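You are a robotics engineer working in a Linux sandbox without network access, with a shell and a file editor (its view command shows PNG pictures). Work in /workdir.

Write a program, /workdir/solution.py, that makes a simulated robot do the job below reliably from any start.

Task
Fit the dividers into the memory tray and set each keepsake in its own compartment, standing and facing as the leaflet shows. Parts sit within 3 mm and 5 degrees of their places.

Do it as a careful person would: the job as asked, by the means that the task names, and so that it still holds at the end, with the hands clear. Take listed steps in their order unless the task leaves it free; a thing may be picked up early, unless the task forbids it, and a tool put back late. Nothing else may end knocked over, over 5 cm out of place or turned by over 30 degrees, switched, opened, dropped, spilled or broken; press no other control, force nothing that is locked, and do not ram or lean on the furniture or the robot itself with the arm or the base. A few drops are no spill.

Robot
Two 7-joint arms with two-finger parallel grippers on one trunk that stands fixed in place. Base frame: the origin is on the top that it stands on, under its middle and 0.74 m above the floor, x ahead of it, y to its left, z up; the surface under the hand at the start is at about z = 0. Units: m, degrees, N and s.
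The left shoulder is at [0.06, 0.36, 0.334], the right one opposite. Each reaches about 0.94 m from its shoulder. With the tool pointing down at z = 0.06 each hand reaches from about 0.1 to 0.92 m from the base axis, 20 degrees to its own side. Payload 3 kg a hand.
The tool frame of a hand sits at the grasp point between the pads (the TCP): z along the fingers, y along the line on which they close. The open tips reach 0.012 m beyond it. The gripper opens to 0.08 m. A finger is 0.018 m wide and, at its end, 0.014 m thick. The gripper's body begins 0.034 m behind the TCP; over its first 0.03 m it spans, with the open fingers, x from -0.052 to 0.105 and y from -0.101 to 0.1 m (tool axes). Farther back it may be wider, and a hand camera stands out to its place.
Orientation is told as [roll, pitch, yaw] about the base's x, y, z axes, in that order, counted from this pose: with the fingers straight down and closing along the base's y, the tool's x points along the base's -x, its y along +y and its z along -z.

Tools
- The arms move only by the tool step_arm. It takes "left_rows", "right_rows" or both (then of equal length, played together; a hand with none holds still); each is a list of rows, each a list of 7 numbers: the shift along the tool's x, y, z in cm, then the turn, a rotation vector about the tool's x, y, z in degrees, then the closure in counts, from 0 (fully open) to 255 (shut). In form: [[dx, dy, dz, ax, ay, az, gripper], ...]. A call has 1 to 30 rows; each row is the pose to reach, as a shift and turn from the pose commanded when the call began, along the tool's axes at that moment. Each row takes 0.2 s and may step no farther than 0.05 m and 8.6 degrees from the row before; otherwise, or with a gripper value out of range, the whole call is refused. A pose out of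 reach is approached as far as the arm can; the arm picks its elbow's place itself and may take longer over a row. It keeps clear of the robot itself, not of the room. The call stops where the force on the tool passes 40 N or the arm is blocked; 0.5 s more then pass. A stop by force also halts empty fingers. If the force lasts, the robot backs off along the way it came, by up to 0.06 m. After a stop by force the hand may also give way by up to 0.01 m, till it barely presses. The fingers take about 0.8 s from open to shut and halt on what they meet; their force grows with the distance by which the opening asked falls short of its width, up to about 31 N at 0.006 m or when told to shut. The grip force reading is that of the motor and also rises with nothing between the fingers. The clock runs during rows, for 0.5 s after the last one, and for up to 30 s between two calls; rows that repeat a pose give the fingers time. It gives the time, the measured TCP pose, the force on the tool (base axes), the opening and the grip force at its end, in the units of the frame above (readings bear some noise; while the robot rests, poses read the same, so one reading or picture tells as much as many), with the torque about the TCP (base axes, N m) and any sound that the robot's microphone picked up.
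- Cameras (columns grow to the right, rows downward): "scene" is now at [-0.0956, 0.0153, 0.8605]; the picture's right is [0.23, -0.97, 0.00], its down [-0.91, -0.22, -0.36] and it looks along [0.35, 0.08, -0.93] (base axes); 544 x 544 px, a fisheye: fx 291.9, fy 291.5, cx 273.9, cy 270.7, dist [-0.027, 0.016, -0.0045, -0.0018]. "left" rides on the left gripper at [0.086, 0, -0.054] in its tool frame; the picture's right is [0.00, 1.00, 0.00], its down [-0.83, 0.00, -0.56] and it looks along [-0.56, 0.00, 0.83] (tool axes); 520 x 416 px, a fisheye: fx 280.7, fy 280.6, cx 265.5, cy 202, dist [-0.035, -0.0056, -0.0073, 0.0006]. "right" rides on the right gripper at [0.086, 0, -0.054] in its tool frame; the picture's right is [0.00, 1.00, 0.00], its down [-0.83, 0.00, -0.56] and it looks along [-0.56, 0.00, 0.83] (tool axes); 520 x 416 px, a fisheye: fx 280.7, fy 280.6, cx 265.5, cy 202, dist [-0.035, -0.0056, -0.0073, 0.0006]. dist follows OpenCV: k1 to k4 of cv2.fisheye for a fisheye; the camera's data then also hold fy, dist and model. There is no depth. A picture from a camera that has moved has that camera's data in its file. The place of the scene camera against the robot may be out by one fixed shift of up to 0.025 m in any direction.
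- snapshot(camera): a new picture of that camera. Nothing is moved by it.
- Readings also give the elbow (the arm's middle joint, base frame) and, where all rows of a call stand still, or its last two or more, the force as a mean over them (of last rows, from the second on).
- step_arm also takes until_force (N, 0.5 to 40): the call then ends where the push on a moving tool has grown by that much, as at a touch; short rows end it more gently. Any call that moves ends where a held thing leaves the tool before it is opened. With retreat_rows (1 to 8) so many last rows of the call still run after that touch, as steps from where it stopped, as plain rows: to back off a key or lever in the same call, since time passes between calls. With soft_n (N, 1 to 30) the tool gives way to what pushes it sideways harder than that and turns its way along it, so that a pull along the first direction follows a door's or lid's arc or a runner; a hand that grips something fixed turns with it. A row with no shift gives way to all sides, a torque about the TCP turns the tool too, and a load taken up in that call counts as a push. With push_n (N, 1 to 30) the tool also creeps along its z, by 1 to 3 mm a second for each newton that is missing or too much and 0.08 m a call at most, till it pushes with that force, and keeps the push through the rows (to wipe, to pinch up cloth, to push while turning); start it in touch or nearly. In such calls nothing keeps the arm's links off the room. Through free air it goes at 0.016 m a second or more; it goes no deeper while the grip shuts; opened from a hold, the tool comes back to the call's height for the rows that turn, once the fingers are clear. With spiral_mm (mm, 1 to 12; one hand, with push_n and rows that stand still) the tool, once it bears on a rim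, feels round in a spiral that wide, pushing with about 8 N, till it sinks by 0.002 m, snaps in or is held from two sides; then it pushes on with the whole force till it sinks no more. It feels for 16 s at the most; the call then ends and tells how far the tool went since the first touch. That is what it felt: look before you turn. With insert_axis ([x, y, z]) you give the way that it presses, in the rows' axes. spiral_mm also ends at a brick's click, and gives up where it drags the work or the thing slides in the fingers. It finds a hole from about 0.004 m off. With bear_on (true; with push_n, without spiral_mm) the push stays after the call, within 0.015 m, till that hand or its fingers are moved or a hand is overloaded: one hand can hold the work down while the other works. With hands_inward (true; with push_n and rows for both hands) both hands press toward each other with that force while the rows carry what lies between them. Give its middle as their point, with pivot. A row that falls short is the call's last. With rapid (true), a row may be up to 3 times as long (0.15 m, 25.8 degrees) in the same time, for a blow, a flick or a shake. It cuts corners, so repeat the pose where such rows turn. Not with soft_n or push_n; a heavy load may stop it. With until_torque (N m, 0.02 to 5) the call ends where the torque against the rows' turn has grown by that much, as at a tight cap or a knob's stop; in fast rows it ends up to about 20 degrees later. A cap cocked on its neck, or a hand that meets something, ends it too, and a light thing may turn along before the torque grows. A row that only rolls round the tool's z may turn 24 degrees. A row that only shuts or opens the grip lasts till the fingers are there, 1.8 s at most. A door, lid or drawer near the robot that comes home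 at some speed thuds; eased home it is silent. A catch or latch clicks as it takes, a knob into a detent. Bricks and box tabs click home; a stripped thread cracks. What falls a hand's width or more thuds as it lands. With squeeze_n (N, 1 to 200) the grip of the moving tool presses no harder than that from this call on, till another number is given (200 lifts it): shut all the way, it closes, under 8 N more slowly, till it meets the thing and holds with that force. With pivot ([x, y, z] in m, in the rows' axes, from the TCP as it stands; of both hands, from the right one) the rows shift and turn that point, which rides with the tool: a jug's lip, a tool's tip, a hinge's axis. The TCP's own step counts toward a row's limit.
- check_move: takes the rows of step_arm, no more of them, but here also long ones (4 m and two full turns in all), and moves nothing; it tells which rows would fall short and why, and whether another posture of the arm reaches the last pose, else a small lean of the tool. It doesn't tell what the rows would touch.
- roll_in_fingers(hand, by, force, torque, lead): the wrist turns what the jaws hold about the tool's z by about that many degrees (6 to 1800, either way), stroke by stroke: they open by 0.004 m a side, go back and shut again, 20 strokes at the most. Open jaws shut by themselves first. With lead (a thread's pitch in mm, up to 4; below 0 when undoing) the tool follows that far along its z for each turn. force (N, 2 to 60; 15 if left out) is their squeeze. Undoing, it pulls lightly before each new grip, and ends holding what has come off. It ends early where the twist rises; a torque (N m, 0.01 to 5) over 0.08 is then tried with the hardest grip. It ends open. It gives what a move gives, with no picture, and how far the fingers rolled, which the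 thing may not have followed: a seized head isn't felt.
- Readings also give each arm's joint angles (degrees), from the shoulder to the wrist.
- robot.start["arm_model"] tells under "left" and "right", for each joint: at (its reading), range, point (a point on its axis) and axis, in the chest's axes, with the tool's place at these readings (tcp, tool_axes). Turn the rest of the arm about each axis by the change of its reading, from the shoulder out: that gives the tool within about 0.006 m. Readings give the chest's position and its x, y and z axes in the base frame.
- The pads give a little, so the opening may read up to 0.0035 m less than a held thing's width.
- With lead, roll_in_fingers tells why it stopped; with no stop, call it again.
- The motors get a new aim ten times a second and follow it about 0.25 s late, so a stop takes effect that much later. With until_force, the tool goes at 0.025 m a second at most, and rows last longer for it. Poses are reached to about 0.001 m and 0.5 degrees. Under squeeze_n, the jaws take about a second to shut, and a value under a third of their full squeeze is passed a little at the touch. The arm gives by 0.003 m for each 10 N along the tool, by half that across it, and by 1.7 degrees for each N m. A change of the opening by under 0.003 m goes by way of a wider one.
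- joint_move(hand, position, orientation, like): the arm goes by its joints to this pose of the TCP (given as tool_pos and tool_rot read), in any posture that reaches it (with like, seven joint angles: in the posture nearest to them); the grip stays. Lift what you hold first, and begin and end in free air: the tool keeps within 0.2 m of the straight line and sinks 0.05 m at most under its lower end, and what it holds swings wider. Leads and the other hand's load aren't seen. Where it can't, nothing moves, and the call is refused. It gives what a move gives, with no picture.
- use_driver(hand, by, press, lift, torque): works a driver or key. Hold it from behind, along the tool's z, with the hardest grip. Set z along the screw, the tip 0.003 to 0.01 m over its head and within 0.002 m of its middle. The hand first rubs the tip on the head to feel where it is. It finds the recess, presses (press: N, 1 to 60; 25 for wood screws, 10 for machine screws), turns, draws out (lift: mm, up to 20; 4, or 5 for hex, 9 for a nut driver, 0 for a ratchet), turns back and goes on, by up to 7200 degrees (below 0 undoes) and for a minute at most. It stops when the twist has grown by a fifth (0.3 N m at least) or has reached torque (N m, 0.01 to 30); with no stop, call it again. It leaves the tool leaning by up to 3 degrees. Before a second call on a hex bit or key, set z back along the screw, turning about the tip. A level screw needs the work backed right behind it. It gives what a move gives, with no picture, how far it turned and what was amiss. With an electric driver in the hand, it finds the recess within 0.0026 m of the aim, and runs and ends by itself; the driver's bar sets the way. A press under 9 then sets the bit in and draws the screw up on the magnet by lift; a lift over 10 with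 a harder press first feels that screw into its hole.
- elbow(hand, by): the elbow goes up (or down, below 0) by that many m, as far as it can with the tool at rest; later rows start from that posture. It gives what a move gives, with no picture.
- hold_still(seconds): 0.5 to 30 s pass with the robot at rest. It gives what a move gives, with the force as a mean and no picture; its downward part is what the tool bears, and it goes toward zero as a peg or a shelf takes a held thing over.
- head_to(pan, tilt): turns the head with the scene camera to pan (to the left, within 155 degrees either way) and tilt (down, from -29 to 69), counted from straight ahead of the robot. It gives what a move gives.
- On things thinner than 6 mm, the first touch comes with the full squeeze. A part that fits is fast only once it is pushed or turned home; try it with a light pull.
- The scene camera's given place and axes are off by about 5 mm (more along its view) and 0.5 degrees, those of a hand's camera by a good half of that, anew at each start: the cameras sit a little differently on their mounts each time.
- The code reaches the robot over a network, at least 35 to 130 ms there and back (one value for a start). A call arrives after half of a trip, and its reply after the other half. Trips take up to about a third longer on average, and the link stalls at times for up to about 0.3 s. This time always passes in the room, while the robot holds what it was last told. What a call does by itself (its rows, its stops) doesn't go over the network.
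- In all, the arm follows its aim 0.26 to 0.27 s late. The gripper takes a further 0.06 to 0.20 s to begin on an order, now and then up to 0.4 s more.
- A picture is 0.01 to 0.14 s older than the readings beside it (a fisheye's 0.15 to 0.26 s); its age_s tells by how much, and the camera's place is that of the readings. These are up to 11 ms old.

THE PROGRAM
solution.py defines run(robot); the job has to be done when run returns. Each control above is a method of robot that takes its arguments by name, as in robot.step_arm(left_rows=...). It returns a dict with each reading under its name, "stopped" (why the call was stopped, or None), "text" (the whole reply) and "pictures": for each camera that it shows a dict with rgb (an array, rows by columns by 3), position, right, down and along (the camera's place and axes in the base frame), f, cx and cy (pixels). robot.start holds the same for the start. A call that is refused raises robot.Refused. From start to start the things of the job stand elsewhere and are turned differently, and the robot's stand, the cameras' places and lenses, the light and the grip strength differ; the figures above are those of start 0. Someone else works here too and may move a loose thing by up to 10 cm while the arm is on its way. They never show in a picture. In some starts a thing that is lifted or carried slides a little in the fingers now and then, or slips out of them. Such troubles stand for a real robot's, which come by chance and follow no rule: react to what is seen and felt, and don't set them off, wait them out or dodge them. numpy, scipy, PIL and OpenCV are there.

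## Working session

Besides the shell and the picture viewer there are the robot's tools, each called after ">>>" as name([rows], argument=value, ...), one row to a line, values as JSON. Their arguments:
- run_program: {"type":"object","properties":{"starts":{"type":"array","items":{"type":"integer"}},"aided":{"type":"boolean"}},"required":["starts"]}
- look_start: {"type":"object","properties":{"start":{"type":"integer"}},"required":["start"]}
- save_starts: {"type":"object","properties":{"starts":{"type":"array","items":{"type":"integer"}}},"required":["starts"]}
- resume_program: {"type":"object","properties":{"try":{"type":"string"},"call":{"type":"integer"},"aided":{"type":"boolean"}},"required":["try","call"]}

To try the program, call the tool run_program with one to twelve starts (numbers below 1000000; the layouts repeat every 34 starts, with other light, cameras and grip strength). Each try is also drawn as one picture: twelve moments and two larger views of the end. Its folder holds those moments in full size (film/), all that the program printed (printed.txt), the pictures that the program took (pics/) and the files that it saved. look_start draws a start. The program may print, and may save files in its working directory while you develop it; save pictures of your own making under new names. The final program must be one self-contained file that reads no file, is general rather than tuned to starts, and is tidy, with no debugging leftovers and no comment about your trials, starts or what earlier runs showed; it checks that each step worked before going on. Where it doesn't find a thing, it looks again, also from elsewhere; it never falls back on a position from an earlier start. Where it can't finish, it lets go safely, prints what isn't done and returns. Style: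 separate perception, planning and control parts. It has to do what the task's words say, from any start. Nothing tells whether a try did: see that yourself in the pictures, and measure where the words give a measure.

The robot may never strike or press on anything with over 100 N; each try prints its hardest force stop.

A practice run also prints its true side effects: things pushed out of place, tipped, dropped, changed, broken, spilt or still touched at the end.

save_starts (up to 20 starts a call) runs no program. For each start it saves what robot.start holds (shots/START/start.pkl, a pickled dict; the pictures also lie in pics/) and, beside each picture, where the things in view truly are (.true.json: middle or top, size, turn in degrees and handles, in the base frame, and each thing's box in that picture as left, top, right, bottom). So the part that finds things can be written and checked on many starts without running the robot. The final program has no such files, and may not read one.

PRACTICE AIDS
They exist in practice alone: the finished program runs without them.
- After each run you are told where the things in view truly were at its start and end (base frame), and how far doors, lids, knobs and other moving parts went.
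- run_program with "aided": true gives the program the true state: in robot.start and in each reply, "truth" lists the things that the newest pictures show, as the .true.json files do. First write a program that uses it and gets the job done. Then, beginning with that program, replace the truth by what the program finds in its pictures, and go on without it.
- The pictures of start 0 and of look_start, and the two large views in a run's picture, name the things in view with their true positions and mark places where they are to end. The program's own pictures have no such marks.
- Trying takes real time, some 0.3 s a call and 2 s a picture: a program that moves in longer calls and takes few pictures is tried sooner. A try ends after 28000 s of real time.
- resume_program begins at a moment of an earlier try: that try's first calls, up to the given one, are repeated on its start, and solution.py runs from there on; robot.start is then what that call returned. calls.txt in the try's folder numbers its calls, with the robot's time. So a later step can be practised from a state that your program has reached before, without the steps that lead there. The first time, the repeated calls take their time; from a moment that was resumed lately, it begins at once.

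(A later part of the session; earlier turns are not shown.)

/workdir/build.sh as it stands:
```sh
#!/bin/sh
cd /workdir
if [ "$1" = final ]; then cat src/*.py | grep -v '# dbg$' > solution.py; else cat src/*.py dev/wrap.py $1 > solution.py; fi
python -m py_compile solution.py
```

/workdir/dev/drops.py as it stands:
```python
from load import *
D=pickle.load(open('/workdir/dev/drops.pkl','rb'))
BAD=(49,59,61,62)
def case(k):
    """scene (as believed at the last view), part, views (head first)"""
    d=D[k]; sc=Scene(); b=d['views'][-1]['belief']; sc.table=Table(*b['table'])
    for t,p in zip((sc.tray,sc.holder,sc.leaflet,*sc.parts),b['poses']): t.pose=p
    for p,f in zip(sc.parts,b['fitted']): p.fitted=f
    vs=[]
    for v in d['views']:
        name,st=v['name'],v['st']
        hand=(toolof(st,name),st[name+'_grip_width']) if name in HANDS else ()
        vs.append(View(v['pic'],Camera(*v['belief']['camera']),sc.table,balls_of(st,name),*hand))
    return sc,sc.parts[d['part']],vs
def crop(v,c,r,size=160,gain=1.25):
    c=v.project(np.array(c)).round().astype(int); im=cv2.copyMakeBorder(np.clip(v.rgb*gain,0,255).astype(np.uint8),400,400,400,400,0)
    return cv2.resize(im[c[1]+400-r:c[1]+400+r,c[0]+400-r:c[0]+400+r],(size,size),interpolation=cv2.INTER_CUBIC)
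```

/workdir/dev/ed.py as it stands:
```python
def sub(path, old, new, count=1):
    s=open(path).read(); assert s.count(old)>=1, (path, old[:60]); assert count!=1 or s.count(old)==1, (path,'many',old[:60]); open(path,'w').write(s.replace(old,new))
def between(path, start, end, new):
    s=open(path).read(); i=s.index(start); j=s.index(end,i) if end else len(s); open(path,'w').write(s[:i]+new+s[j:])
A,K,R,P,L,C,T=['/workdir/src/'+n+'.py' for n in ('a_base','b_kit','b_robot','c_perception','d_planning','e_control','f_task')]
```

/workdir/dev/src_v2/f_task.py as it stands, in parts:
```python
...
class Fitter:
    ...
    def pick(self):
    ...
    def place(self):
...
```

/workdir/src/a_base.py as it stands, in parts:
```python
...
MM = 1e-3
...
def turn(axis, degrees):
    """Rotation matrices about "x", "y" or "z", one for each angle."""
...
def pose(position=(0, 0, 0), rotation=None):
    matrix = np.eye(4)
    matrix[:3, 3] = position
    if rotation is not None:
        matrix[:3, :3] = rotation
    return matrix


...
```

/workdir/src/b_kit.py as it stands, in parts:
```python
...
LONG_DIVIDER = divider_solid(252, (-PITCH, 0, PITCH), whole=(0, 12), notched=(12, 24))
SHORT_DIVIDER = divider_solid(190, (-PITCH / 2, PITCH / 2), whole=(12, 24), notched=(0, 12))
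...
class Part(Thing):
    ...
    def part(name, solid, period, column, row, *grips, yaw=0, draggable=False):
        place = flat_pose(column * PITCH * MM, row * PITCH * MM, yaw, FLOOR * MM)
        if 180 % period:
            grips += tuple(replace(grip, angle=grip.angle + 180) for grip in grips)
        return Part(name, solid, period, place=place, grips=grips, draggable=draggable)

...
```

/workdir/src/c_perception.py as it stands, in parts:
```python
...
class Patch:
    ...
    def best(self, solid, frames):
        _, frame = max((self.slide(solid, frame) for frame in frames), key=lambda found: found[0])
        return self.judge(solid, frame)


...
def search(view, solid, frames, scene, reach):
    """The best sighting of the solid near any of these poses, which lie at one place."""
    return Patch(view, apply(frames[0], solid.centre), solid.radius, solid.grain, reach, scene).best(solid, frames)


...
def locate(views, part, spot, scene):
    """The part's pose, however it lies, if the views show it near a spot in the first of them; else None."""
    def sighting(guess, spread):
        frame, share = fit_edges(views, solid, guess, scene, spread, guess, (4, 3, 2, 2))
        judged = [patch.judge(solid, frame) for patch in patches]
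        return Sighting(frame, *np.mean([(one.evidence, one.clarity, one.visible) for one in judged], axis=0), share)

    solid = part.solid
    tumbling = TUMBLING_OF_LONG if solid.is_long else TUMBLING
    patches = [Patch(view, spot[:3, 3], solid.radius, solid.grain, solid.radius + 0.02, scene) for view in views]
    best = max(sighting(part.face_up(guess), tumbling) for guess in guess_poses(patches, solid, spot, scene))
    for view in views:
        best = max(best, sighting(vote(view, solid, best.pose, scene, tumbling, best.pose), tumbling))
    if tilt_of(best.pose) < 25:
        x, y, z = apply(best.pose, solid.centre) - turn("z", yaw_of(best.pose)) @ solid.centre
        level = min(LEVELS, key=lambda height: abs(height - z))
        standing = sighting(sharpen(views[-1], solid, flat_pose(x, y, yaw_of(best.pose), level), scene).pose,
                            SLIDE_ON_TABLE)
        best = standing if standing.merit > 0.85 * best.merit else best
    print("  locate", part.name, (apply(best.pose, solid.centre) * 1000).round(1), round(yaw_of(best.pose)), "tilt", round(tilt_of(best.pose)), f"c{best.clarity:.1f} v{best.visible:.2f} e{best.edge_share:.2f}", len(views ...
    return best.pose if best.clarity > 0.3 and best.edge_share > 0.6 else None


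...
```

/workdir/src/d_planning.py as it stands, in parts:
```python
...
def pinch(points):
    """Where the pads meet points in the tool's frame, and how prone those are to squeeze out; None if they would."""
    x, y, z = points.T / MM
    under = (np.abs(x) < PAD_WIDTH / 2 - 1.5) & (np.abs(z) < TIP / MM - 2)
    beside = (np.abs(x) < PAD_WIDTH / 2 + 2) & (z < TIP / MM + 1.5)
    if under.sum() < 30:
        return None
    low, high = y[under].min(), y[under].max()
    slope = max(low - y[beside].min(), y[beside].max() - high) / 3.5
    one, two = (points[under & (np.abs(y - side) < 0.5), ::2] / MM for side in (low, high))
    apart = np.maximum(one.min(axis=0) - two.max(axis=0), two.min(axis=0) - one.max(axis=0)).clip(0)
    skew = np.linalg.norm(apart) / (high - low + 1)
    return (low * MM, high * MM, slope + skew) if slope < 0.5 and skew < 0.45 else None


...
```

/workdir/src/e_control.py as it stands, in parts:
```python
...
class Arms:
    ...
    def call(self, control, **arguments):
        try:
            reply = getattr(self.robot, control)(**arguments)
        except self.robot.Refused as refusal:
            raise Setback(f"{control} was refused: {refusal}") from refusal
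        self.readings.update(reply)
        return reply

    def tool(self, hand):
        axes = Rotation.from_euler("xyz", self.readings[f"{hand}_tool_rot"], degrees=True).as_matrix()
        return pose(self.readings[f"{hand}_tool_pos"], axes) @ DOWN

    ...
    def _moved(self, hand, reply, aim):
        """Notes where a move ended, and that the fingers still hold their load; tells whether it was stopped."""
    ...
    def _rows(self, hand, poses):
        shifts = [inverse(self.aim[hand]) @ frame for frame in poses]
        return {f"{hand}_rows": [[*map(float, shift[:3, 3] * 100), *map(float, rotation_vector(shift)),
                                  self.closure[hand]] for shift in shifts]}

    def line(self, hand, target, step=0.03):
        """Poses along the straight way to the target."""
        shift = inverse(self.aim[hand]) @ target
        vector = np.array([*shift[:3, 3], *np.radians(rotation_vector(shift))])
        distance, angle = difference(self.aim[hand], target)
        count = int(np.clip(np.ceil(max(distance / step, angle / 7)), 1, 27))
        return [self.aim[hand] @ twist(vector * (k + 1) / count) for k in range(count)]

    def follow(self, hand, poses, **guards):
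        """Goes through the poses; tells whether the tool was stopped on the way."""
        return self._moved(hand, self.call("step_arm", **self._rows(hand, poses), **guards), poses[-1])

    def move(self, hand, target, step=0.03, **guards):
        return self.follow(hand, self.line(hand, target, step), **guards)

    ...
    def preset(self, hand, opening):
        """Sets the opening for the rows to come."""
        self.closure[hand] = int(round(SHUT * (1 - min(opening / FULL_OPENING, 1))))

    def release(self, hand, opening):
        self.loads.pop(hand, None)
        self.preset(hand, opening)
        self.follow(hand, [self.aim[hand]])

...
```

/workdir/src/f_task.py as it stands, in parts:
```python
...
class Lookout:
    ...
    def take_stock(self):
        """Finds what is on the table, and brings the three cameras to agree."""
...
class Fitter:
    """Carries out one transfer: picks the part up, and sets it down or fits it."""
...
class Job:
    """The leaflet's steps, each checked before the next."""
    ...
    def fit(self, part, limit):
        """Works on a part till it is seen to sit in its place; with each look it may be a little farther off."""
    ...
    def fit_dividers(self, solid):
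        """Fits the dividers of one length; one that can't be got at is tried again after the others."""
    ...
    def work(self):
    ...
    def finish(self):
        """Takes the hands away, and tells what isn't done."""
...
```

```bash
sleep 25; cd /workdir/dev; cp /tmp/loc0.pkl /tmp/loc1.pkl . ; sort -n /tmp/l0.txt /tmp/l1.txt | python -c "
import sys,re
import numpy as np
for l in sys.stdin:
    m=re.search(r'tilt (\d+)\s+(\d+) c(\S+) v\S+ e(\S+) \d \[(.*?)\]',l); t,f,c,e,err=m.groups(); err=np.array(err.split(),float)
    if min(abs(int(t)-int(f)),abs(180-int(t)-int(f)) if 'star' in l or 'heart' in l else 999)>4 or len(err)<3 or np.linalg.norm(err)>3.5 or float(e)<0.7 or 'sus []' in l: print(l[:95].rstrip())
"; export OMP_NUM_THREADS=1 OPENBLAS_NUM_THREADS=1; (timeout 520 python t_right.py 0 > /tmp/r0.txt 2>&1 & timeout 520 python t_right.py 1 > /tmp/r1.txt 2>&1; wait); sort -n /tmp/r0.txt /tmp/r1.txt
```

```text
32 short div sus [] 3 tilt 0  0 c1.3 v0.99 e0.90 4 [-0.7  0.4  0. ] t1.6+25.6  [(667, 365, 2.1)
33 beach pho sus [0] 11 tilt 90  90 c2.5 v0.99 e0.60 4 [0.] t1.7+16.8
41 pail sus [0] 1 tilt 0  0 c3.2 v1.00 e0.64 4 [-1.4  0.5  1. ] t1.3+20.6
42 short div sus [0] 1 tilt 64  74 c2.3 v0.98 e0.84 4 [-1.2  0.5 -0.7] t1.9+33.0  [(379, 415, 3
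44 star sus [0] 1 tilt 180  0 c4.0 v1.00 e0.83 4 [-1.   3.4  0.9] t1.4+16.3
48 sand bott sus [2] 11 tilt 90  79 c0.8 v0.93 e0.54 4 [0.] t1.8+24.2  [(383, 386, 4.6), (333,
53 star sus [0] 1 tilt 180  0 c4.1 v1.00 e0.83 4 [2.1 4.  0.9] t1.9+18.4
64 star sus [0] 1 tilt 0  0 c3.9 v1.00 e0.91 4 [-3.8  1.5  0.9] t1.4+14.3
81 star sus [0] 1 tilt 180  0 c4.1 v1.00 e0.75 4 [-3.3  1.4  0.9] t1.3+21.0
83 compass sus [1] 4 tilt 93  172 c1.6 v0.98 e0.48 4 [0.] t1.4+21.9  [(461, 228, 4.3), (391, 10
86 sand bott sus [0] 2 tilt 0  0 c4.2 v1.00 e0.69 4 [-0.2  0.1  0.1] t1.3+17.1
88 short div sus [0] 3 tilt 0  65 c0.5 v0.95 e0.51 4 [0.] t1.7+36.3  [(387, 231, 1.0), (327, 21
101 compass sus [4] 9 tilt 180  164 c1.5 v0.97 e0.34 4 [0.] t1.5+24.4  [(391, -120, 4.2), (416,
0 short div t0 z46 tray ->  r1 F w4 at[-8.  0. 23.] lean 0>0 rest t0 ^0 T0
2 star t90 z15 mat ->  l9  w38 at[ 3. -4. 20.] lean 24>-56 rest t10 ^0 T10
5 compass t0 z19 tray ->  r4 F w36 at[ 0.  0. 19.] lean 0>0 rest t0 ^19 T1
6 beach hut t60 z31 tray ->  l10  w30 at[  0. -16.  26.] lean 0>-56 rest t4 ^0 T28
8 pail t82 z25 tray ->  r23  w29 at[ 6. -4. 15.] lean -15>-15 rest t82 ^0 T65
9 long divi t0 z18 holder ->  l6 F w4 at[ 0.  0. 23.] lean 0>0 rest t0 ^0 T0
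13 compass t0 z19 tray ->  r1 F w36 at[ 0.  0. 19.] lean 0>0 rest t0 ^0 T0
15 sand bott t90 z12 mat ->  r8  w25 at[ 7. -3. 25.] lean 24>-56 rest t10 ^0 T12
16 pail t0 z24 tray NONE 1
17 long divi t0 z18 holder ->  l9 F w4 at[95.  0. 23.] lean -15>-15 rest t0 ^0 T1
18 beach pho t180 z9 mat ->  r30  w55 at[ 2. -4. -3.] lean 29>-56 rest t95 ^0 T34
20 lighthous t94 z22 tray ->  r25  w44 at[14. -5. 23.] lean 0>-56 rest t68 ^0 T44
21 boat t115 z20 tray ->  r13  w16 at[ -0. -14.  30.] lean 35>-56 rest t24 ^0 T9
22 short div t90 z15 mat ->  r-0  w24 at[-54.  -6.  12.] lean 0>0 rest t90 ^0 T0 | roll -90 pass 6.1 at[-62.   0.  23.] lean 0 yaw -90 T2
23 beach pho t179 z20 tray ->  l32  w44 at[ 0. 12. -3.] lean 35>-56 rest t89 ^7 T33
25 lighthous t94 z13 mat ->  l10  w22 at[ 5. -5. 26.] lean 15>-56 rest t23 ^0 T18
26 boat t91 z11 mat ->  r8  w40 at[-0. -6. 23.] lean -50>35 rest t6 ^0 T16
27 compass t179 z19 tray ->  l30  w35 at[-12.  -3.  -1.] lean 35>-56 rest t90 ^6 T52
28 heart t57 z32 tray ->  l9  w31 at[11. -9. 20.] lean -15>35 rest t7 ^0 T26
31 pail t82 z15 mat ->  l12  w29 at[ -1. -11.  11.] lean 15>-56 rest t11 ^6 T17
32 short div t0 z46 tray ->  r1 F w4 at[-8.  0. 23.] lean 0>0 rest t0 ^0 T0
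36 boat t138 z22 tray ->  l19  w23 at[ 7. -1.  5.] lean 35>-56 rest t47 ^0 T19
37 heart t90 z22 tray ->  r12  w19 at[-14.  12.  24.] lean 19>-56 rest t15 ^0 T15
38 beach hut t91 z24 tray ->  r12  w27 at[ -0. -10.  35.] lean 29>-56 rest t6 ^0 T31
40 sunset ph t0 z20 tray ->  r6 F w44 at[ 0.  0. 19.] lean 0>0 rest t0 ^18 T0
41 pail t0 z24 tray ->  r2 F w33 at[ 0.  0. 27.] lean 0>0 rest t0 ^0 T1
42 short div t74 z11 holder ->  l1  w24 at[-83.  -6.  14.] lean 0>0 rest t74 ^0 T1 | roll -74 pass 4.0 at[-10.   0.  23.] lean 15 yaw 120 T2
45 lighthous t94 z23 tray ->  r15  w28 at[-3. -6. 14.] lean -30>35 rest t33 ^0 T32
46 boat t91 z12 mat ->  l12  w16 at[-0. -7. 32.] lean 19>-56 rest t16 ^0 T13
51 long divi t26 z18 holder ->  r3  w14 at[-88.  -3.  17.] lean 15>15 rest t26 ^0 T2 | roll -26 pass 8.3 at[-44.   0.  23.] lean 30 yaw -30 T2
52 beach pho t90 z17 mat ->  l7  w44 at[-0. -7. 16.] lean -42>35 rest t13 ^0 T19
53 star t0 z19 tray ->  r1 F w35 at[ 0.  2. 19.] lean 0>0 rest t0 ^0 T1
55 boat t0 z26 tray ->  r2 F w12 at[ 0.  0. 28.] lean 0>0 rest t0 ^0 T0
56 compass t1 z35 tray ->  r1 F w36 at[ 0.  0. 19.] lean 1>0 rest t0 ^0 T0
57 heart t0 z19 tray ->  r1 F w33 at[ 3.  4. 19.] lean 0>0 rest t0 ^0 T0
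58 beach hut t89 z15 mat ->  l7  w28 at[ 7. -0. 21.] lean 24>-56 rest t9 ^0 T17
65 lighthous t140 z27 tray ->  r23  w28 at[8. 2. 7.] lean 29>-56 rest t61 ^0 T32
66 heart t0 z19 tray ->  r4  w35 at[ 2.  4. 19.] lean 0>0 rest t0 ^0 T27
67 beach hut t89 z25 tray ->  r9  w28 at[ 7.  0. 21.] lean 24>-56 rest t9 ^0 T22
68 sand bott t90 z22 tray ->  r10  w25 at[-6. -3. 30.] lean 15>-56 rest t19 ^0 T18
69 pail t82 z15 mat ->  r11  w33 at[11. -1. 26.] lean 19>-56 rest t7 ^0 T14
70 short div t92 z29 mat ->  r0  w24 at[-28.   6.  12.] lean 0>0 rest t92 ^0 T1 | roll 92 pass 6.6 at[-62.   0.  23.] lean 0 yaw -120 T1
71 lighthous t94 z12 mat ->  l10  w22 at[ 1. -8. 41.] lean 29>-56 rest t9 ^0 T15
74 heart t86 z31 tray ->  l18  w34 at[10.  0.  9.] lean -30>35 rest t48 ^0 T33
76 sand bott t53 z32 tray ->  l8  w22 at[ 12. -11.  29.] lean 24>-29 rest t0 ^0 T20
77 sunset ph t83 z37 tray ->  l17  w50 at[-12.  -5.  13.] lean 15>-56 rest t32 ^0 T17
78 pail t180 z14 mat ->  l29  w29 at[-3. -4.  7.] lean 35>-56 rest t89 ^0 T15
79 long divi t0 z18 holder ->  l9 F w4 at[ 0.  0. 23.] lean 0>0 rest t0 ^0 T1
81 star t0 z19 tray ->  r4  w23 at[11. 15. 19.] lean 0>0 rest t0 ^0 T24
82 lighthous t94 z12 mat ->  l12  w20 at[  8. -11.  26.] lean 24>-56 rest t14 ^0 T11
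84 heart t0 z19 tray ->  r4 F w33 at[ 3.  4. 19.] lean 0>0 rest t0 ^19 T0
85 beach hut t143 z14 mat ->  r24  w28 at[ 9. -0.  2.] lean 35>-56 rest t52 ^1 T14
89 beach pho t36 z33 tray ->  r7  w35 at[-10.  -2.  24.] lean 0>-35 rest t9 ^0 T22
90 star t0 z43 tray ->  r4 F w35 at[ 0.  2. 19.] lean 0>0 rest t0 ^19 T1
91 lighthous t94 z12 mat ->  r14  w17 at[  4. -17.  19.] lean 24>-56 rest t14 ^4 T17
94 beach hut t92 z41 tray ->  r7  w40 at[ 2.  3. 23.] lean -42>35 rest t15 ^0 T12
96 pail t82 z15 mat ->  l11  w28 at[  0. -17.  19.] lean 15>-56 rest t11 ^0 T17
97 short div t88 z18 holder ->  r-2  w24 at[-83.   6.  12.] lean 0>0 rest t88 ^0 T0 | roll 88 pass 4.2 at[-10.   0.  23.] lean 15 yaw -120 T1
98 beach pho t142 z30 tray ->  r28  w34 at[11.  0. -5.] lean 0>-56 rest t86 ^0 T33
102 heart t0 z19 tray ->  r8 F w33 at[ 0.  1. 19.] lean 0>0 rest t0 ^19 T0
103 beach hut t0 z27 tray ->  r2 F w28 at[ 0.  0. 38.] lean 0>0 rest t0 ^0 T0
```

```bash
cd /workdir/dev && python - <<'E'
from ed import *
sub(P,'''    return best.pose if best.clarity > 0.3 and best.edge_share > 0.6 else None''','''    return best.pose if best.clarity > 0.3 and best.edge_share > (0.45 if best.clarity > 2 else 0.6) else None''')
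sub(L,'''    return (low * MM, high * MM, slope + skew) if slope''','''    twisted = min(np.ptp(0.985 * y[under] + side * 0.174 * across[under]) for across in (x, z) for side in (-1, 1))
    return (low * MM, high * MM, slope + skew + max(high - low - twisted, 0)) if slope''')
E
cat > x17.py <<'E'

DROP_DIVIDERS, DROP_KEEPSAKES, ONLY = 2, 0, "dividers"
def _run(robot):
    job = Job(robot); sc, arms = job.scene, job.arms
    rng = np.random.default_rng(int(abs(robot.start["left_tool_pos"][0]) * 1e4) + int(abs(robot.start["right_tool_pos"][1]) * 1e4))
    todo = [sc.parts[k] for k in [rng.integers(0, 2), rng.integers(2, 5)][:DROP_DIVIDERS] + list(5 + rng.permutation(10)[:DROP_KEEPSAKES])]
    lift = Fitter._lift
    def dropping(self):
        lift(self)
        if self.part in todo and self.move.final:
            todo.remove(self.part); move, hand = self.move, self.hand
            share = rng.uniform(0.05, 0.9)
            goal = pose((move.place.hover - move.pick.hover)[:3, 3] * share + (0, 0, rng.uniform(0.01, 0.04))) @ arms.aim[hand] @ pose(rotation=turn("z", rng.uniform(-20, 20)))
            load = arms.loads.pop(hand)
            rows = arms._rows(hand, arms.line(hand, goal, 0.035) + [goal] * 3); R = rows[hand + "_rows"]
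            arms.preset(hand, move.grasp.width + 0.014)
            for r in R[max(1, len(R) - 5):]: r[6] = arms.closure[hand]
            arms._moved(hand, arms.call("step_arm", **rows), goal); arms.aim[hand] = arms.tool(hand)
            print("DROP", self.part.name, round(share, 2))
            arms.release(hand, 0); arms.loads[hand] = load; arms.follow(hand, [arms.aim[hand]])
    Fitter._lift = dropping
    try:
        if ONLY == "dividers":
            job.lookout.take_stock(); job.fit_dividers(LONG_DIVIDER); job.fit_dividers(SHORT_DIVIDER)
        elif ONLY == "keepsakes":
            job.lookout.take_stock(); job.fit_dividers(LONG_DIVIDER); job.fit_dividers(SHORT_DIVIDER)
            for p in list(todo): job.fit(p, 0.5)
        else:
            job.work()
    except Setback as s:
        print("Stopped:", s)
    job.finish()
    print("fitted", "".join("+" if p.fitted else "-" for p in sc.parts))
E
cd .. && ./build.sh dev/x17.py
```

```text
(no output)
```

>>> run_program(starts=[34,35,36,37,38,39])

```text
start 34: the program ran to its end; ended at 721 s after 368 calls; force stops 0; side effects: none; picture: runs/025_start34/film.png
truly, at the start (base frame, m): memory tray middle [0.322, 0.126, 0.017], turned -90.0 degrees; long divider middle [0.416, 0.465, 0.018], turned -61.0 degrees; long divider middle [0.452, 0.486, 0.018], turned -61.0 degrees; short divider middle [0.306, 0.404, 0.018], turned -61.0 degrees; short divider middle [0.342, 0.424, 0.018], turned -61.0 degrees; short divider middle [0.379, 0.445, 0.018], turned -61.0 degrees; beach photo block middle [0.51, -0.022, 0.009], turned 33.0 degrees; yellow star middle [0.535, -0.155, 0.008], turned -66.0 degrees; toy lighthouse middle [0.491, 0.121, 0.023], turned 137.0 degrees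; toy boat middle [0.279, -0.289, 0.015], turned 113.0 degrees; brass compass middle [0.329, -0.093, 0.008], turned -16.0 degrees; toy beach hut middle [0.285, -0.197, 0.017], turned -138.0 degrees; sand bottle middle [0.102, 0.152, 0.021], turned -15.0 degrees; sunset photo block middle [0.045, -0.185, 0.009], turned -150.0 degrees; toy pail middle [0.156, 0.018, 0.014], turned -79.0 degrees; tray leaflet middle [0.675, 0.107, 0.133], turned -94.0 degrees
truly, at the end (base frame, m): memory tray middle [0.32, 0.128, 0.017], turned -89.0 degrees; long divider middle [0.351, 0.128, 0.022], turned -89.0 degrees; long divider middle [0.288, 0.128, 0.022], turned 91.0 degrees; short divider middle [0.319, 0.19, 0.022], turned 1.0 degrees; short divider middle [0.32, 0.128, 0.022], turned 1.0 degrees; short divider middle [0.32, 0.066, 0.022], turned 1.0 degrees; beach photo block middle [0.51, -0.022, 0.009], turned 33.0 degrees; yellow star middle [0.535, -0.155, 0.008], turned -66.0 degrees; toy lighthouse middle [0.491, 0.121, 0.023], turned 137.0 degrees; toy boat middle [0.279, -0.289, 0.015], turned 113.0 degrees; brass compass middle [0.329, -0.093, 0.008], turned -16.0 degrees; heart keepsake middle [0.09, -0.005, 0.008], turned -97.0 degrees; toy beach hut middle [0.285, -0.197, 0.017], turned -138.0 degrees; sand bottle middle [0.102, 0.152, 0.021], turned -15.0 degrees; sunset photo block middle [0.045, -0.185, 0.009], turned -150.0 degrees; toy pail middle [0.156, 0.018, 0.014], turned -79.0 degrees
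[368] fitted +++++---------- | real 812 {'head_to': 1, 'joint_move': 131, 'snapshot': 64, 'step_arm': 228, 'check_move': 7, 'hold_still': 17}

start 35: the program ran to its end; ended at 835 s after 394 calls; force stops 0; side effects: none; picture: runs/025_start35/film.png
truly, at the start (base frame, m): memory tray middle [0.352, 0.242, 0.017], turned -1.0 degrees; long divider middle [0.391, 0.498, 0.018], turned -89.0 degrees; long divider middle [0.433, 0.498, 0.018], turned -89.0 degrees; short divider middle [0.265, 0.496, 0.018], turned -89.0 degrees; short divider middle [0.307, 0.496, 0.018], turned -89.0 degrees; short divider middle [0.349, 0.497, 0.018], turned -89.0 degrees; beach photo block middle [0.103, -0.019, 0.009], turned 172.0 degrees; yellow star middle [0.346, -0.141, 0.008], turned 49.0 degrees; toy lighthouse middle [0.303, -0.058, 0.023], turned -73.0 degrees; toy boat middle [0.384, -0.061, 0.015], turned 41.0 degrees; brass compass middle [0.364, 0.041, 0.008], turned -20.0 degrees; heart keepsake middle [0.284, 0.076, 0.008], turned 44.0 degrees; toy beach hut middle [0.512, -0.014, 0.017], turned -100.0 degrees; sand bottle middle [0.185, 0.157, 0.021], turned -170.0 degrees; sunset photo block middle [0.177, 0.015, 0.009], turned -152.0 degrees; toy pail middle [0.059, -0.177, 0.014], turned -82.0 degrees
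truly, at the end (base frame, m): memory tray middle [0.349, 0.24, 0.017], turned -1.0 degrees; long divider middle [0.349, 0.271, 0.022], turned 179.0 degrees; long divider middle [0.348, 0.209, 0.022], turned 179.0 degrees; short divider middle [0.287, 0.241, 0.022], turned -91.0 degrees; short divider middle [0.349, 0.24, 0.022], turned -91.0 degrees; short divider middle [0.411, 0.239, 0.022], turned -91.0 degrees; beach photo block middle [0.103, -0.019, 0.009], turned 172.0 degrees; yellow star middle [0.346, -0.141, 0.008], turned 49.0 degrees; toy lighthouse middle [0.303, -0.058, 0.023], turned -73.0 degrees; toy boat middle [0.384, -0.061, 0.015], turned 41.0 degrees; brass compass middle [0.364, 0.041, 0.008], turned -20.0 degrees; heart keepsake middle [0.284, 0.076, 0.008], turned 44.0 degrees; toy beach hut middle [0.512, -0.014, 0.017], turned -100.0 degrees; sand bottle middle [0.185, 0.157, 0.021], turned -170.0 degrees; sunset photo block middle [0.177, 0.015, 0.009], turned -152.0 degrees; toy pail middle [0.059, -0.177, 0.014], turned -82.0 degrees
[394] fitted +++++---------- | real 903 {'head_to': 1, 'joint_move': 149, 'snapshot': 71, 'step_arm': 227, 'check_move': 9, 'hold_still': 15}

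start 36: the program ran to its end; ended at 220 s after 83 calls; force stops 0; side effects: none; picture: runs/025_start36/film.png
truly, at the start (base frame, m): memory tray middle [0.325, 0.185, 0.017], turned -93.0 degrees; long divider middle [0.437, 0.487, 0.018], turned -97.0 degrees; long divider middle [0.479, 0.482, 0.018], turned -97.0 degrees; short divider middle [0.312, 0.502, 0.018], turned -97.0 degrees; short divider middle [0.354, 0.497, 0.018], turned -97.0 degrees; short divider middle [0.395, 0.492, 0.018], turned -97.0 degrees; beach photo block middle [0.507, -0.09, 0.009], turned 149.0 degrees; yellow star middle [0.142, -0.209, 0.008], turned -168.0 degrees; toy lighthouse middle [0.42, -0.047, 0.023], turned 170.0 degrees; toy boat middle [0.141, 0.014, 0.015], turned 62.0 degrees; brass compass middle [0.488, 0.12, 0.008], turned 20.0 degrees; heart keepsake middle [0.391, -0.177, 0.008], turned -170.0 degrees; toy beach hut middle [0.284, 0.009, 0.017], turned -70.0 degrees; sand bottle middle [0.494, 0.057, 0.021], turned 14.0 degrees; sunset photo block middle [0.245, -0.073, 0.009], turned -136.0 degrees; toy pail middle [0.315, -0.061, 0.014], turned 23.0 degrees
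truly, at the end (base frame, m): memory tray middle [0.325, 0.185, 0.017], turned -93.0 degrees; long divider middle [0.438, 0.487, 0.018], turned -98.0 degrees; long divider middle [0.455, 0.468, 0.012], turned -97.0 degrees; short divider middle [0.313, 0.502, 0.018], turned -97.0 degrees; short divider middle [0.354, 0.497, 0.018], turned -97.0 degrees; short divider middle [0.396, 0.492, 0.018], turned -97.0 degrees; beach photo block middle [0.507, -0.09, 0.009], turned 149.0 degrees; yellow star middle [0.142, -0.209, 0.008], turned -168.0 degrees; toy lighthouse middle [0.42, -0.047, 0.023], turned 170.0 degrees; toy boat middle [0.141, 0.014, 0.015], turned 62.0 degrees; brass compass middle [0.488, 0.12, 0.008], turned 20.0 degrees; heart keepsake middle [0.391, -0.177, 0.008], turned -170.0 degrees; toy beach hut middle [0.284, 0.009, 0.017], turned -70.0 degrees; sand bottle middle [0.494, 0.057, 0.021], turned 14.0 degrees; sunset photo block middle [0.245, -0.073, 0.009], turned -136.0 degrees; toy pail middle [0.315, -0.061, 0.014], turned 23.0 degrees
[83] fitted --------------- | real 394 {'head_to': 1, 'joint_move': 61, 'snapshot': 28, 'step_arm': 20, 'check_move': 1}

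start 37: the program ran to its end; ended at 3533 s after 1953 calls; force stops 0; side effects: none; picture: runs/025_start37/film.png
truly, at the start (base frame, m): memory tray middle [0.4, 0.052, 0.017], turned -101.0 degrees; long divider middle [0.366, 0.4, 0.018], turned -80.0 degrees; long divider middle [0.407, 0.407, 0.018], turned -80.0 degrees; short divider middle [0.242, 0.377, 0.018], turned -80.0 degrees; short divider middle [0.283, 0.385, 0.018], turned -80.0 degrees; short divider middle [0.324, 0.392, 0.018], turned -80.0 degrees; beach photo block middle [0.267, -0.387, 0.009], turned 110.0 degrees; yellow star middle [0.331, -0.314, 0.008], turned -6.0 degrees; toy lighthouse middle [0.178, -0.067, 0.023], turned 151.0 degrees; toy boat middle [0.379, -0.41, 0.015], turned -161.0 degrees; brass compass middle [0.226, -0.217, 0.008], turned 131.0 degrees; heart keepsake middle [0.204, -0.131, 0.008], turned 131.0 degrees; toy beach hut middle [0.075, -0.195, 0.017], turned -100.0 degrees; sand bottle middle [0.086, -0.065, 0.021], turned 112.0 degrees; sunset photo block middle [0.436, -0.235, 0.009], turned -42.0 degrees; toy pail middle [0.342, -0.176, 0.014], turned 82.0 degrees
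truly, at the end (base frame, m): memory tray middle [0.512, -0.172, 0.026], turned 100.0 degrees; long divider middle [0.543, -0.167, 0.028], turned 100.0 degrees; long divider middle [0.482, -0.177, 0.034], turned 100.0 degrees; short divider middle [0.378, 0.04, 0.012], turned 180.0 degrees; short divider middle [0.282, 0.384, 0.018], turned -80.0 degrees; short divider middle [0.339, 0.16, 0.012], turned 0.0 degrees; beach photo block middle [0.267, -0.387, 0.009], turned 110.0 degrees; yellow star middle [0.331, -0.314, 0.008], turned -6.0 degrees; toy lighthouse middle [0.178, -0.067, 0.023], turned 151.0 degrees; toy boat middle [0.379, -0.41, 0.015], turned -161.0 degrees; brass compass middle [0.226, -0.217, 0.008], turned 131.0 degrees; heart keepsake middle [0.204, -0.131, 0.008], turned 131.0 degrees; toy beach hut middle [0.075, -0.195, 0.017], turned -100.0 degrees; sand bottle middle [0.086, -0.065, 0.021], turned 112.0 degrees; sunset photo block middle [0.436, -0.235, 0.009], turned -41.0 degrees; toy pail middle [0.34, -0.039, 0.014], turned 81.0 degrees
[1953] fitted ++------------- | real 3213 {'head_to': 0, 'joint_move': 845, 'snapshot': 362, 'step_arm': 810, 'check_move': 25, 'hold_still': 60}

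start 38: the program ran to its end; ended at 722 s after 361 calls; force stops 0; side effects: none; picture: runs/025_start38/film.png
truly, at the start (base frame, m): memory tray middle [0.373, 0.211, 0.017], turned 172.0 degrees; long divider middle [0.364, 0.569, 0.018], turned -70.0 degrees; long divider middle [0.403, 0.584, 0.018], turned -70.0 degrees; short divider middle [0.245, 0.526, 0.018], turned -70.0 degrees; short divider middle [0.285, 0.54, 0.018], turned -70.0 degrees; short divider middle [0.324, 0.555, 0.018], turned -70.0 degrees; beach photo block middle [0.32, -0.205, 0.009], turned -130.0 degrees; yellow star middle [0.157, -0.022, 0.008], turned -142.0 degrees; toy lighthouse middle [0.36, -0.137, 0.023], turned 101.0 degrees; toy boat middle [0.287, -0.072, 0.015], turned -32.0 degrees; brass compass middle [0.088, -0.214, 0.008], turned -66.0 degrees; heart keepsake middle [0.471, 0.03, 0.008], turned 41.0 degrees; toy beach hut middle [0.227, 0.029, 0.017], turned 163.0 degrees; sand bottle middle [0.332, -0.007, 0.021], turned -105.0 degrees; sunset photo block middle [0.146, 0.177, 0.009], turned 81.0 degrees; toy pail middle [0.157, -0.195, 0.014], turned 155.0 degrees
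truly, at the end (base frame, m): memory tray middle [0.375, 0.21, 0.017], turned 172.0 degrees; long divider middle [0.37, 0.18, 0.022], turned 172.0 degrees; long divider middle [0.379, 0.241, 0.022], turned -8.0 degrees; short divider middle [0.436, 0.202, 0.022], turned -98.0 degrees; short divider middle [0.374, 0.21, 0.022], turned -98.0 degrees; short divider middle [0.313, 0.219, 0.022], turned 82.0 degrees; beach photo block middle [0.32, -0.205, 0.009], turned -130.0 degrees; yellow star middle [0.157, -0.022, 0.008], turned -142.0 degrees; toy lighthouse middle [0.36, -0.137, 0.023], turned 101.0 degrees; toy boat middle [0.287, -0.072, 0.015], turned -32.0 degrees; brass compass middle [0.088, -0.214, 0.008], turned -66.0 degrees; heart keepsake middle [0.471, 0.03, 0.008], turned 41.0 degrees; toy beach hut middle [0.227, 0.029, 0.017], turned 163.0 degrees; sand bottle middle [0.332, -0.007, 0.021], turned -105.0 degrees; sunset photo block middle [0.146, 0.177, 0.009], turned 81.0 degrees; toy pail middle [0.157, -0.195, 0.014], turned 155.0 degrees
[361] fitted +++++---------- | real 822 {'head_to': 0, 'joint_move': 147, 'snapshot': 62, 'step_arm': 208, 'check_move': 8, 'hold_still': 12}

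start 39: the program ran to its end; ended at 767 s after 380 calls; force stops 0; side effects: none; picture: runs/025_start39/film.png
truly, at the start (base frame, m): memory tray middle [0.357, 0.218, 0.017], turned -90.0 degrees; long divider middle [0.45, 0.51, 0.018], turned -91.0 degrees; long divider middle [0.492, 0.509, 0.018], turned -91.0 degrees; short divider middle [0.324, 0.513, 0.018], turned -91.0 degrees; short divider middle [0.366, 0.512, 0.018], turned -91.0 degrees; short divider middle [0.408, 0.511, 0.018], turned -91.0 degrees; beach photo block middle [0.611, 0.024, 0.009], turned 55.0 degrees; yellow star middle [0.457, -0.191, 0.008], turned 61.0 degrees; toy lighthouse middle [0.308, 0.033, 0.023], turned 87.0 degrees; toy boat middle [0.535, 0.003, 0.015], turned 118.0 degrees; brass compass middle [0.232, 0.04, 0.008], turned 38.0 degrees; heart keepsake middle [0.174, 0.313, 0.008], turned -99.0 degrees; toy beach hut middle [0.503, 0.155, 0.017], turned -50.0 degrees; sand bottle middle [0.459, 0.023, 0.021], turned 8.0 degrees; sunset photo block middle [0.021, -0.101, 0.009], turned -141.0 degrees; toy pail middle [0.371, -0.079, 0.014], turned 150.0 degrees
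truly, at the end (base frame, m): memory tray middle [0.354, 0.219, 0.017], turned -90.0 degrees; long divider middle [0.385, 0.219, 0.022], turned -90.0 degrees; long divider middle [0.323, 0.219, 0.022], turned -90.0 degrees; short divider middle [0.354, 0.281, 0.022], turned 180.0 degrees; short divider middle [0.354, 0.218, 0.022], turned 180.0 degrees; short divider middle [0.354, 0.157, 0.022], turned 0.0 degrees; beach photo block middle [0.611, 0.024, 0.009], turned 55.0 degrees; yellow star middle [0.457, -0.191, 0.008], turned 61.0 degrees; toy lighthouse middle [0.308, 0.033, 0.023], turned 87.0 degrees; toy boat middle [0.535, 0.003, 0.015], turned 118.0 degrees; brass compass middle [0.232, 0.04, 0.008], turned 38.0 degrees; heart keepsake middle [0.174, 0.313, 0.008], turned -99.0 degrees; toy beach hut middle [0.503, 0.155, 0.017], turned -50.0 degrees; sand bottle middle [0.459, 0.023, 0.021], turned 8.0 degrees; sunset photo block middle [0.021, -0.101, 0.009], turned -141.0 degrees; toy pail middle [0.371, -0.079, 0.014], turned 150.0 degrees
[380] fitted +++++---------- | real 861 {'head_to': 1, 'joint_move': 145, 'snapshot': 71, 'step_arm': 226, 'check_move': 10, 'hold_still': 11}
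```

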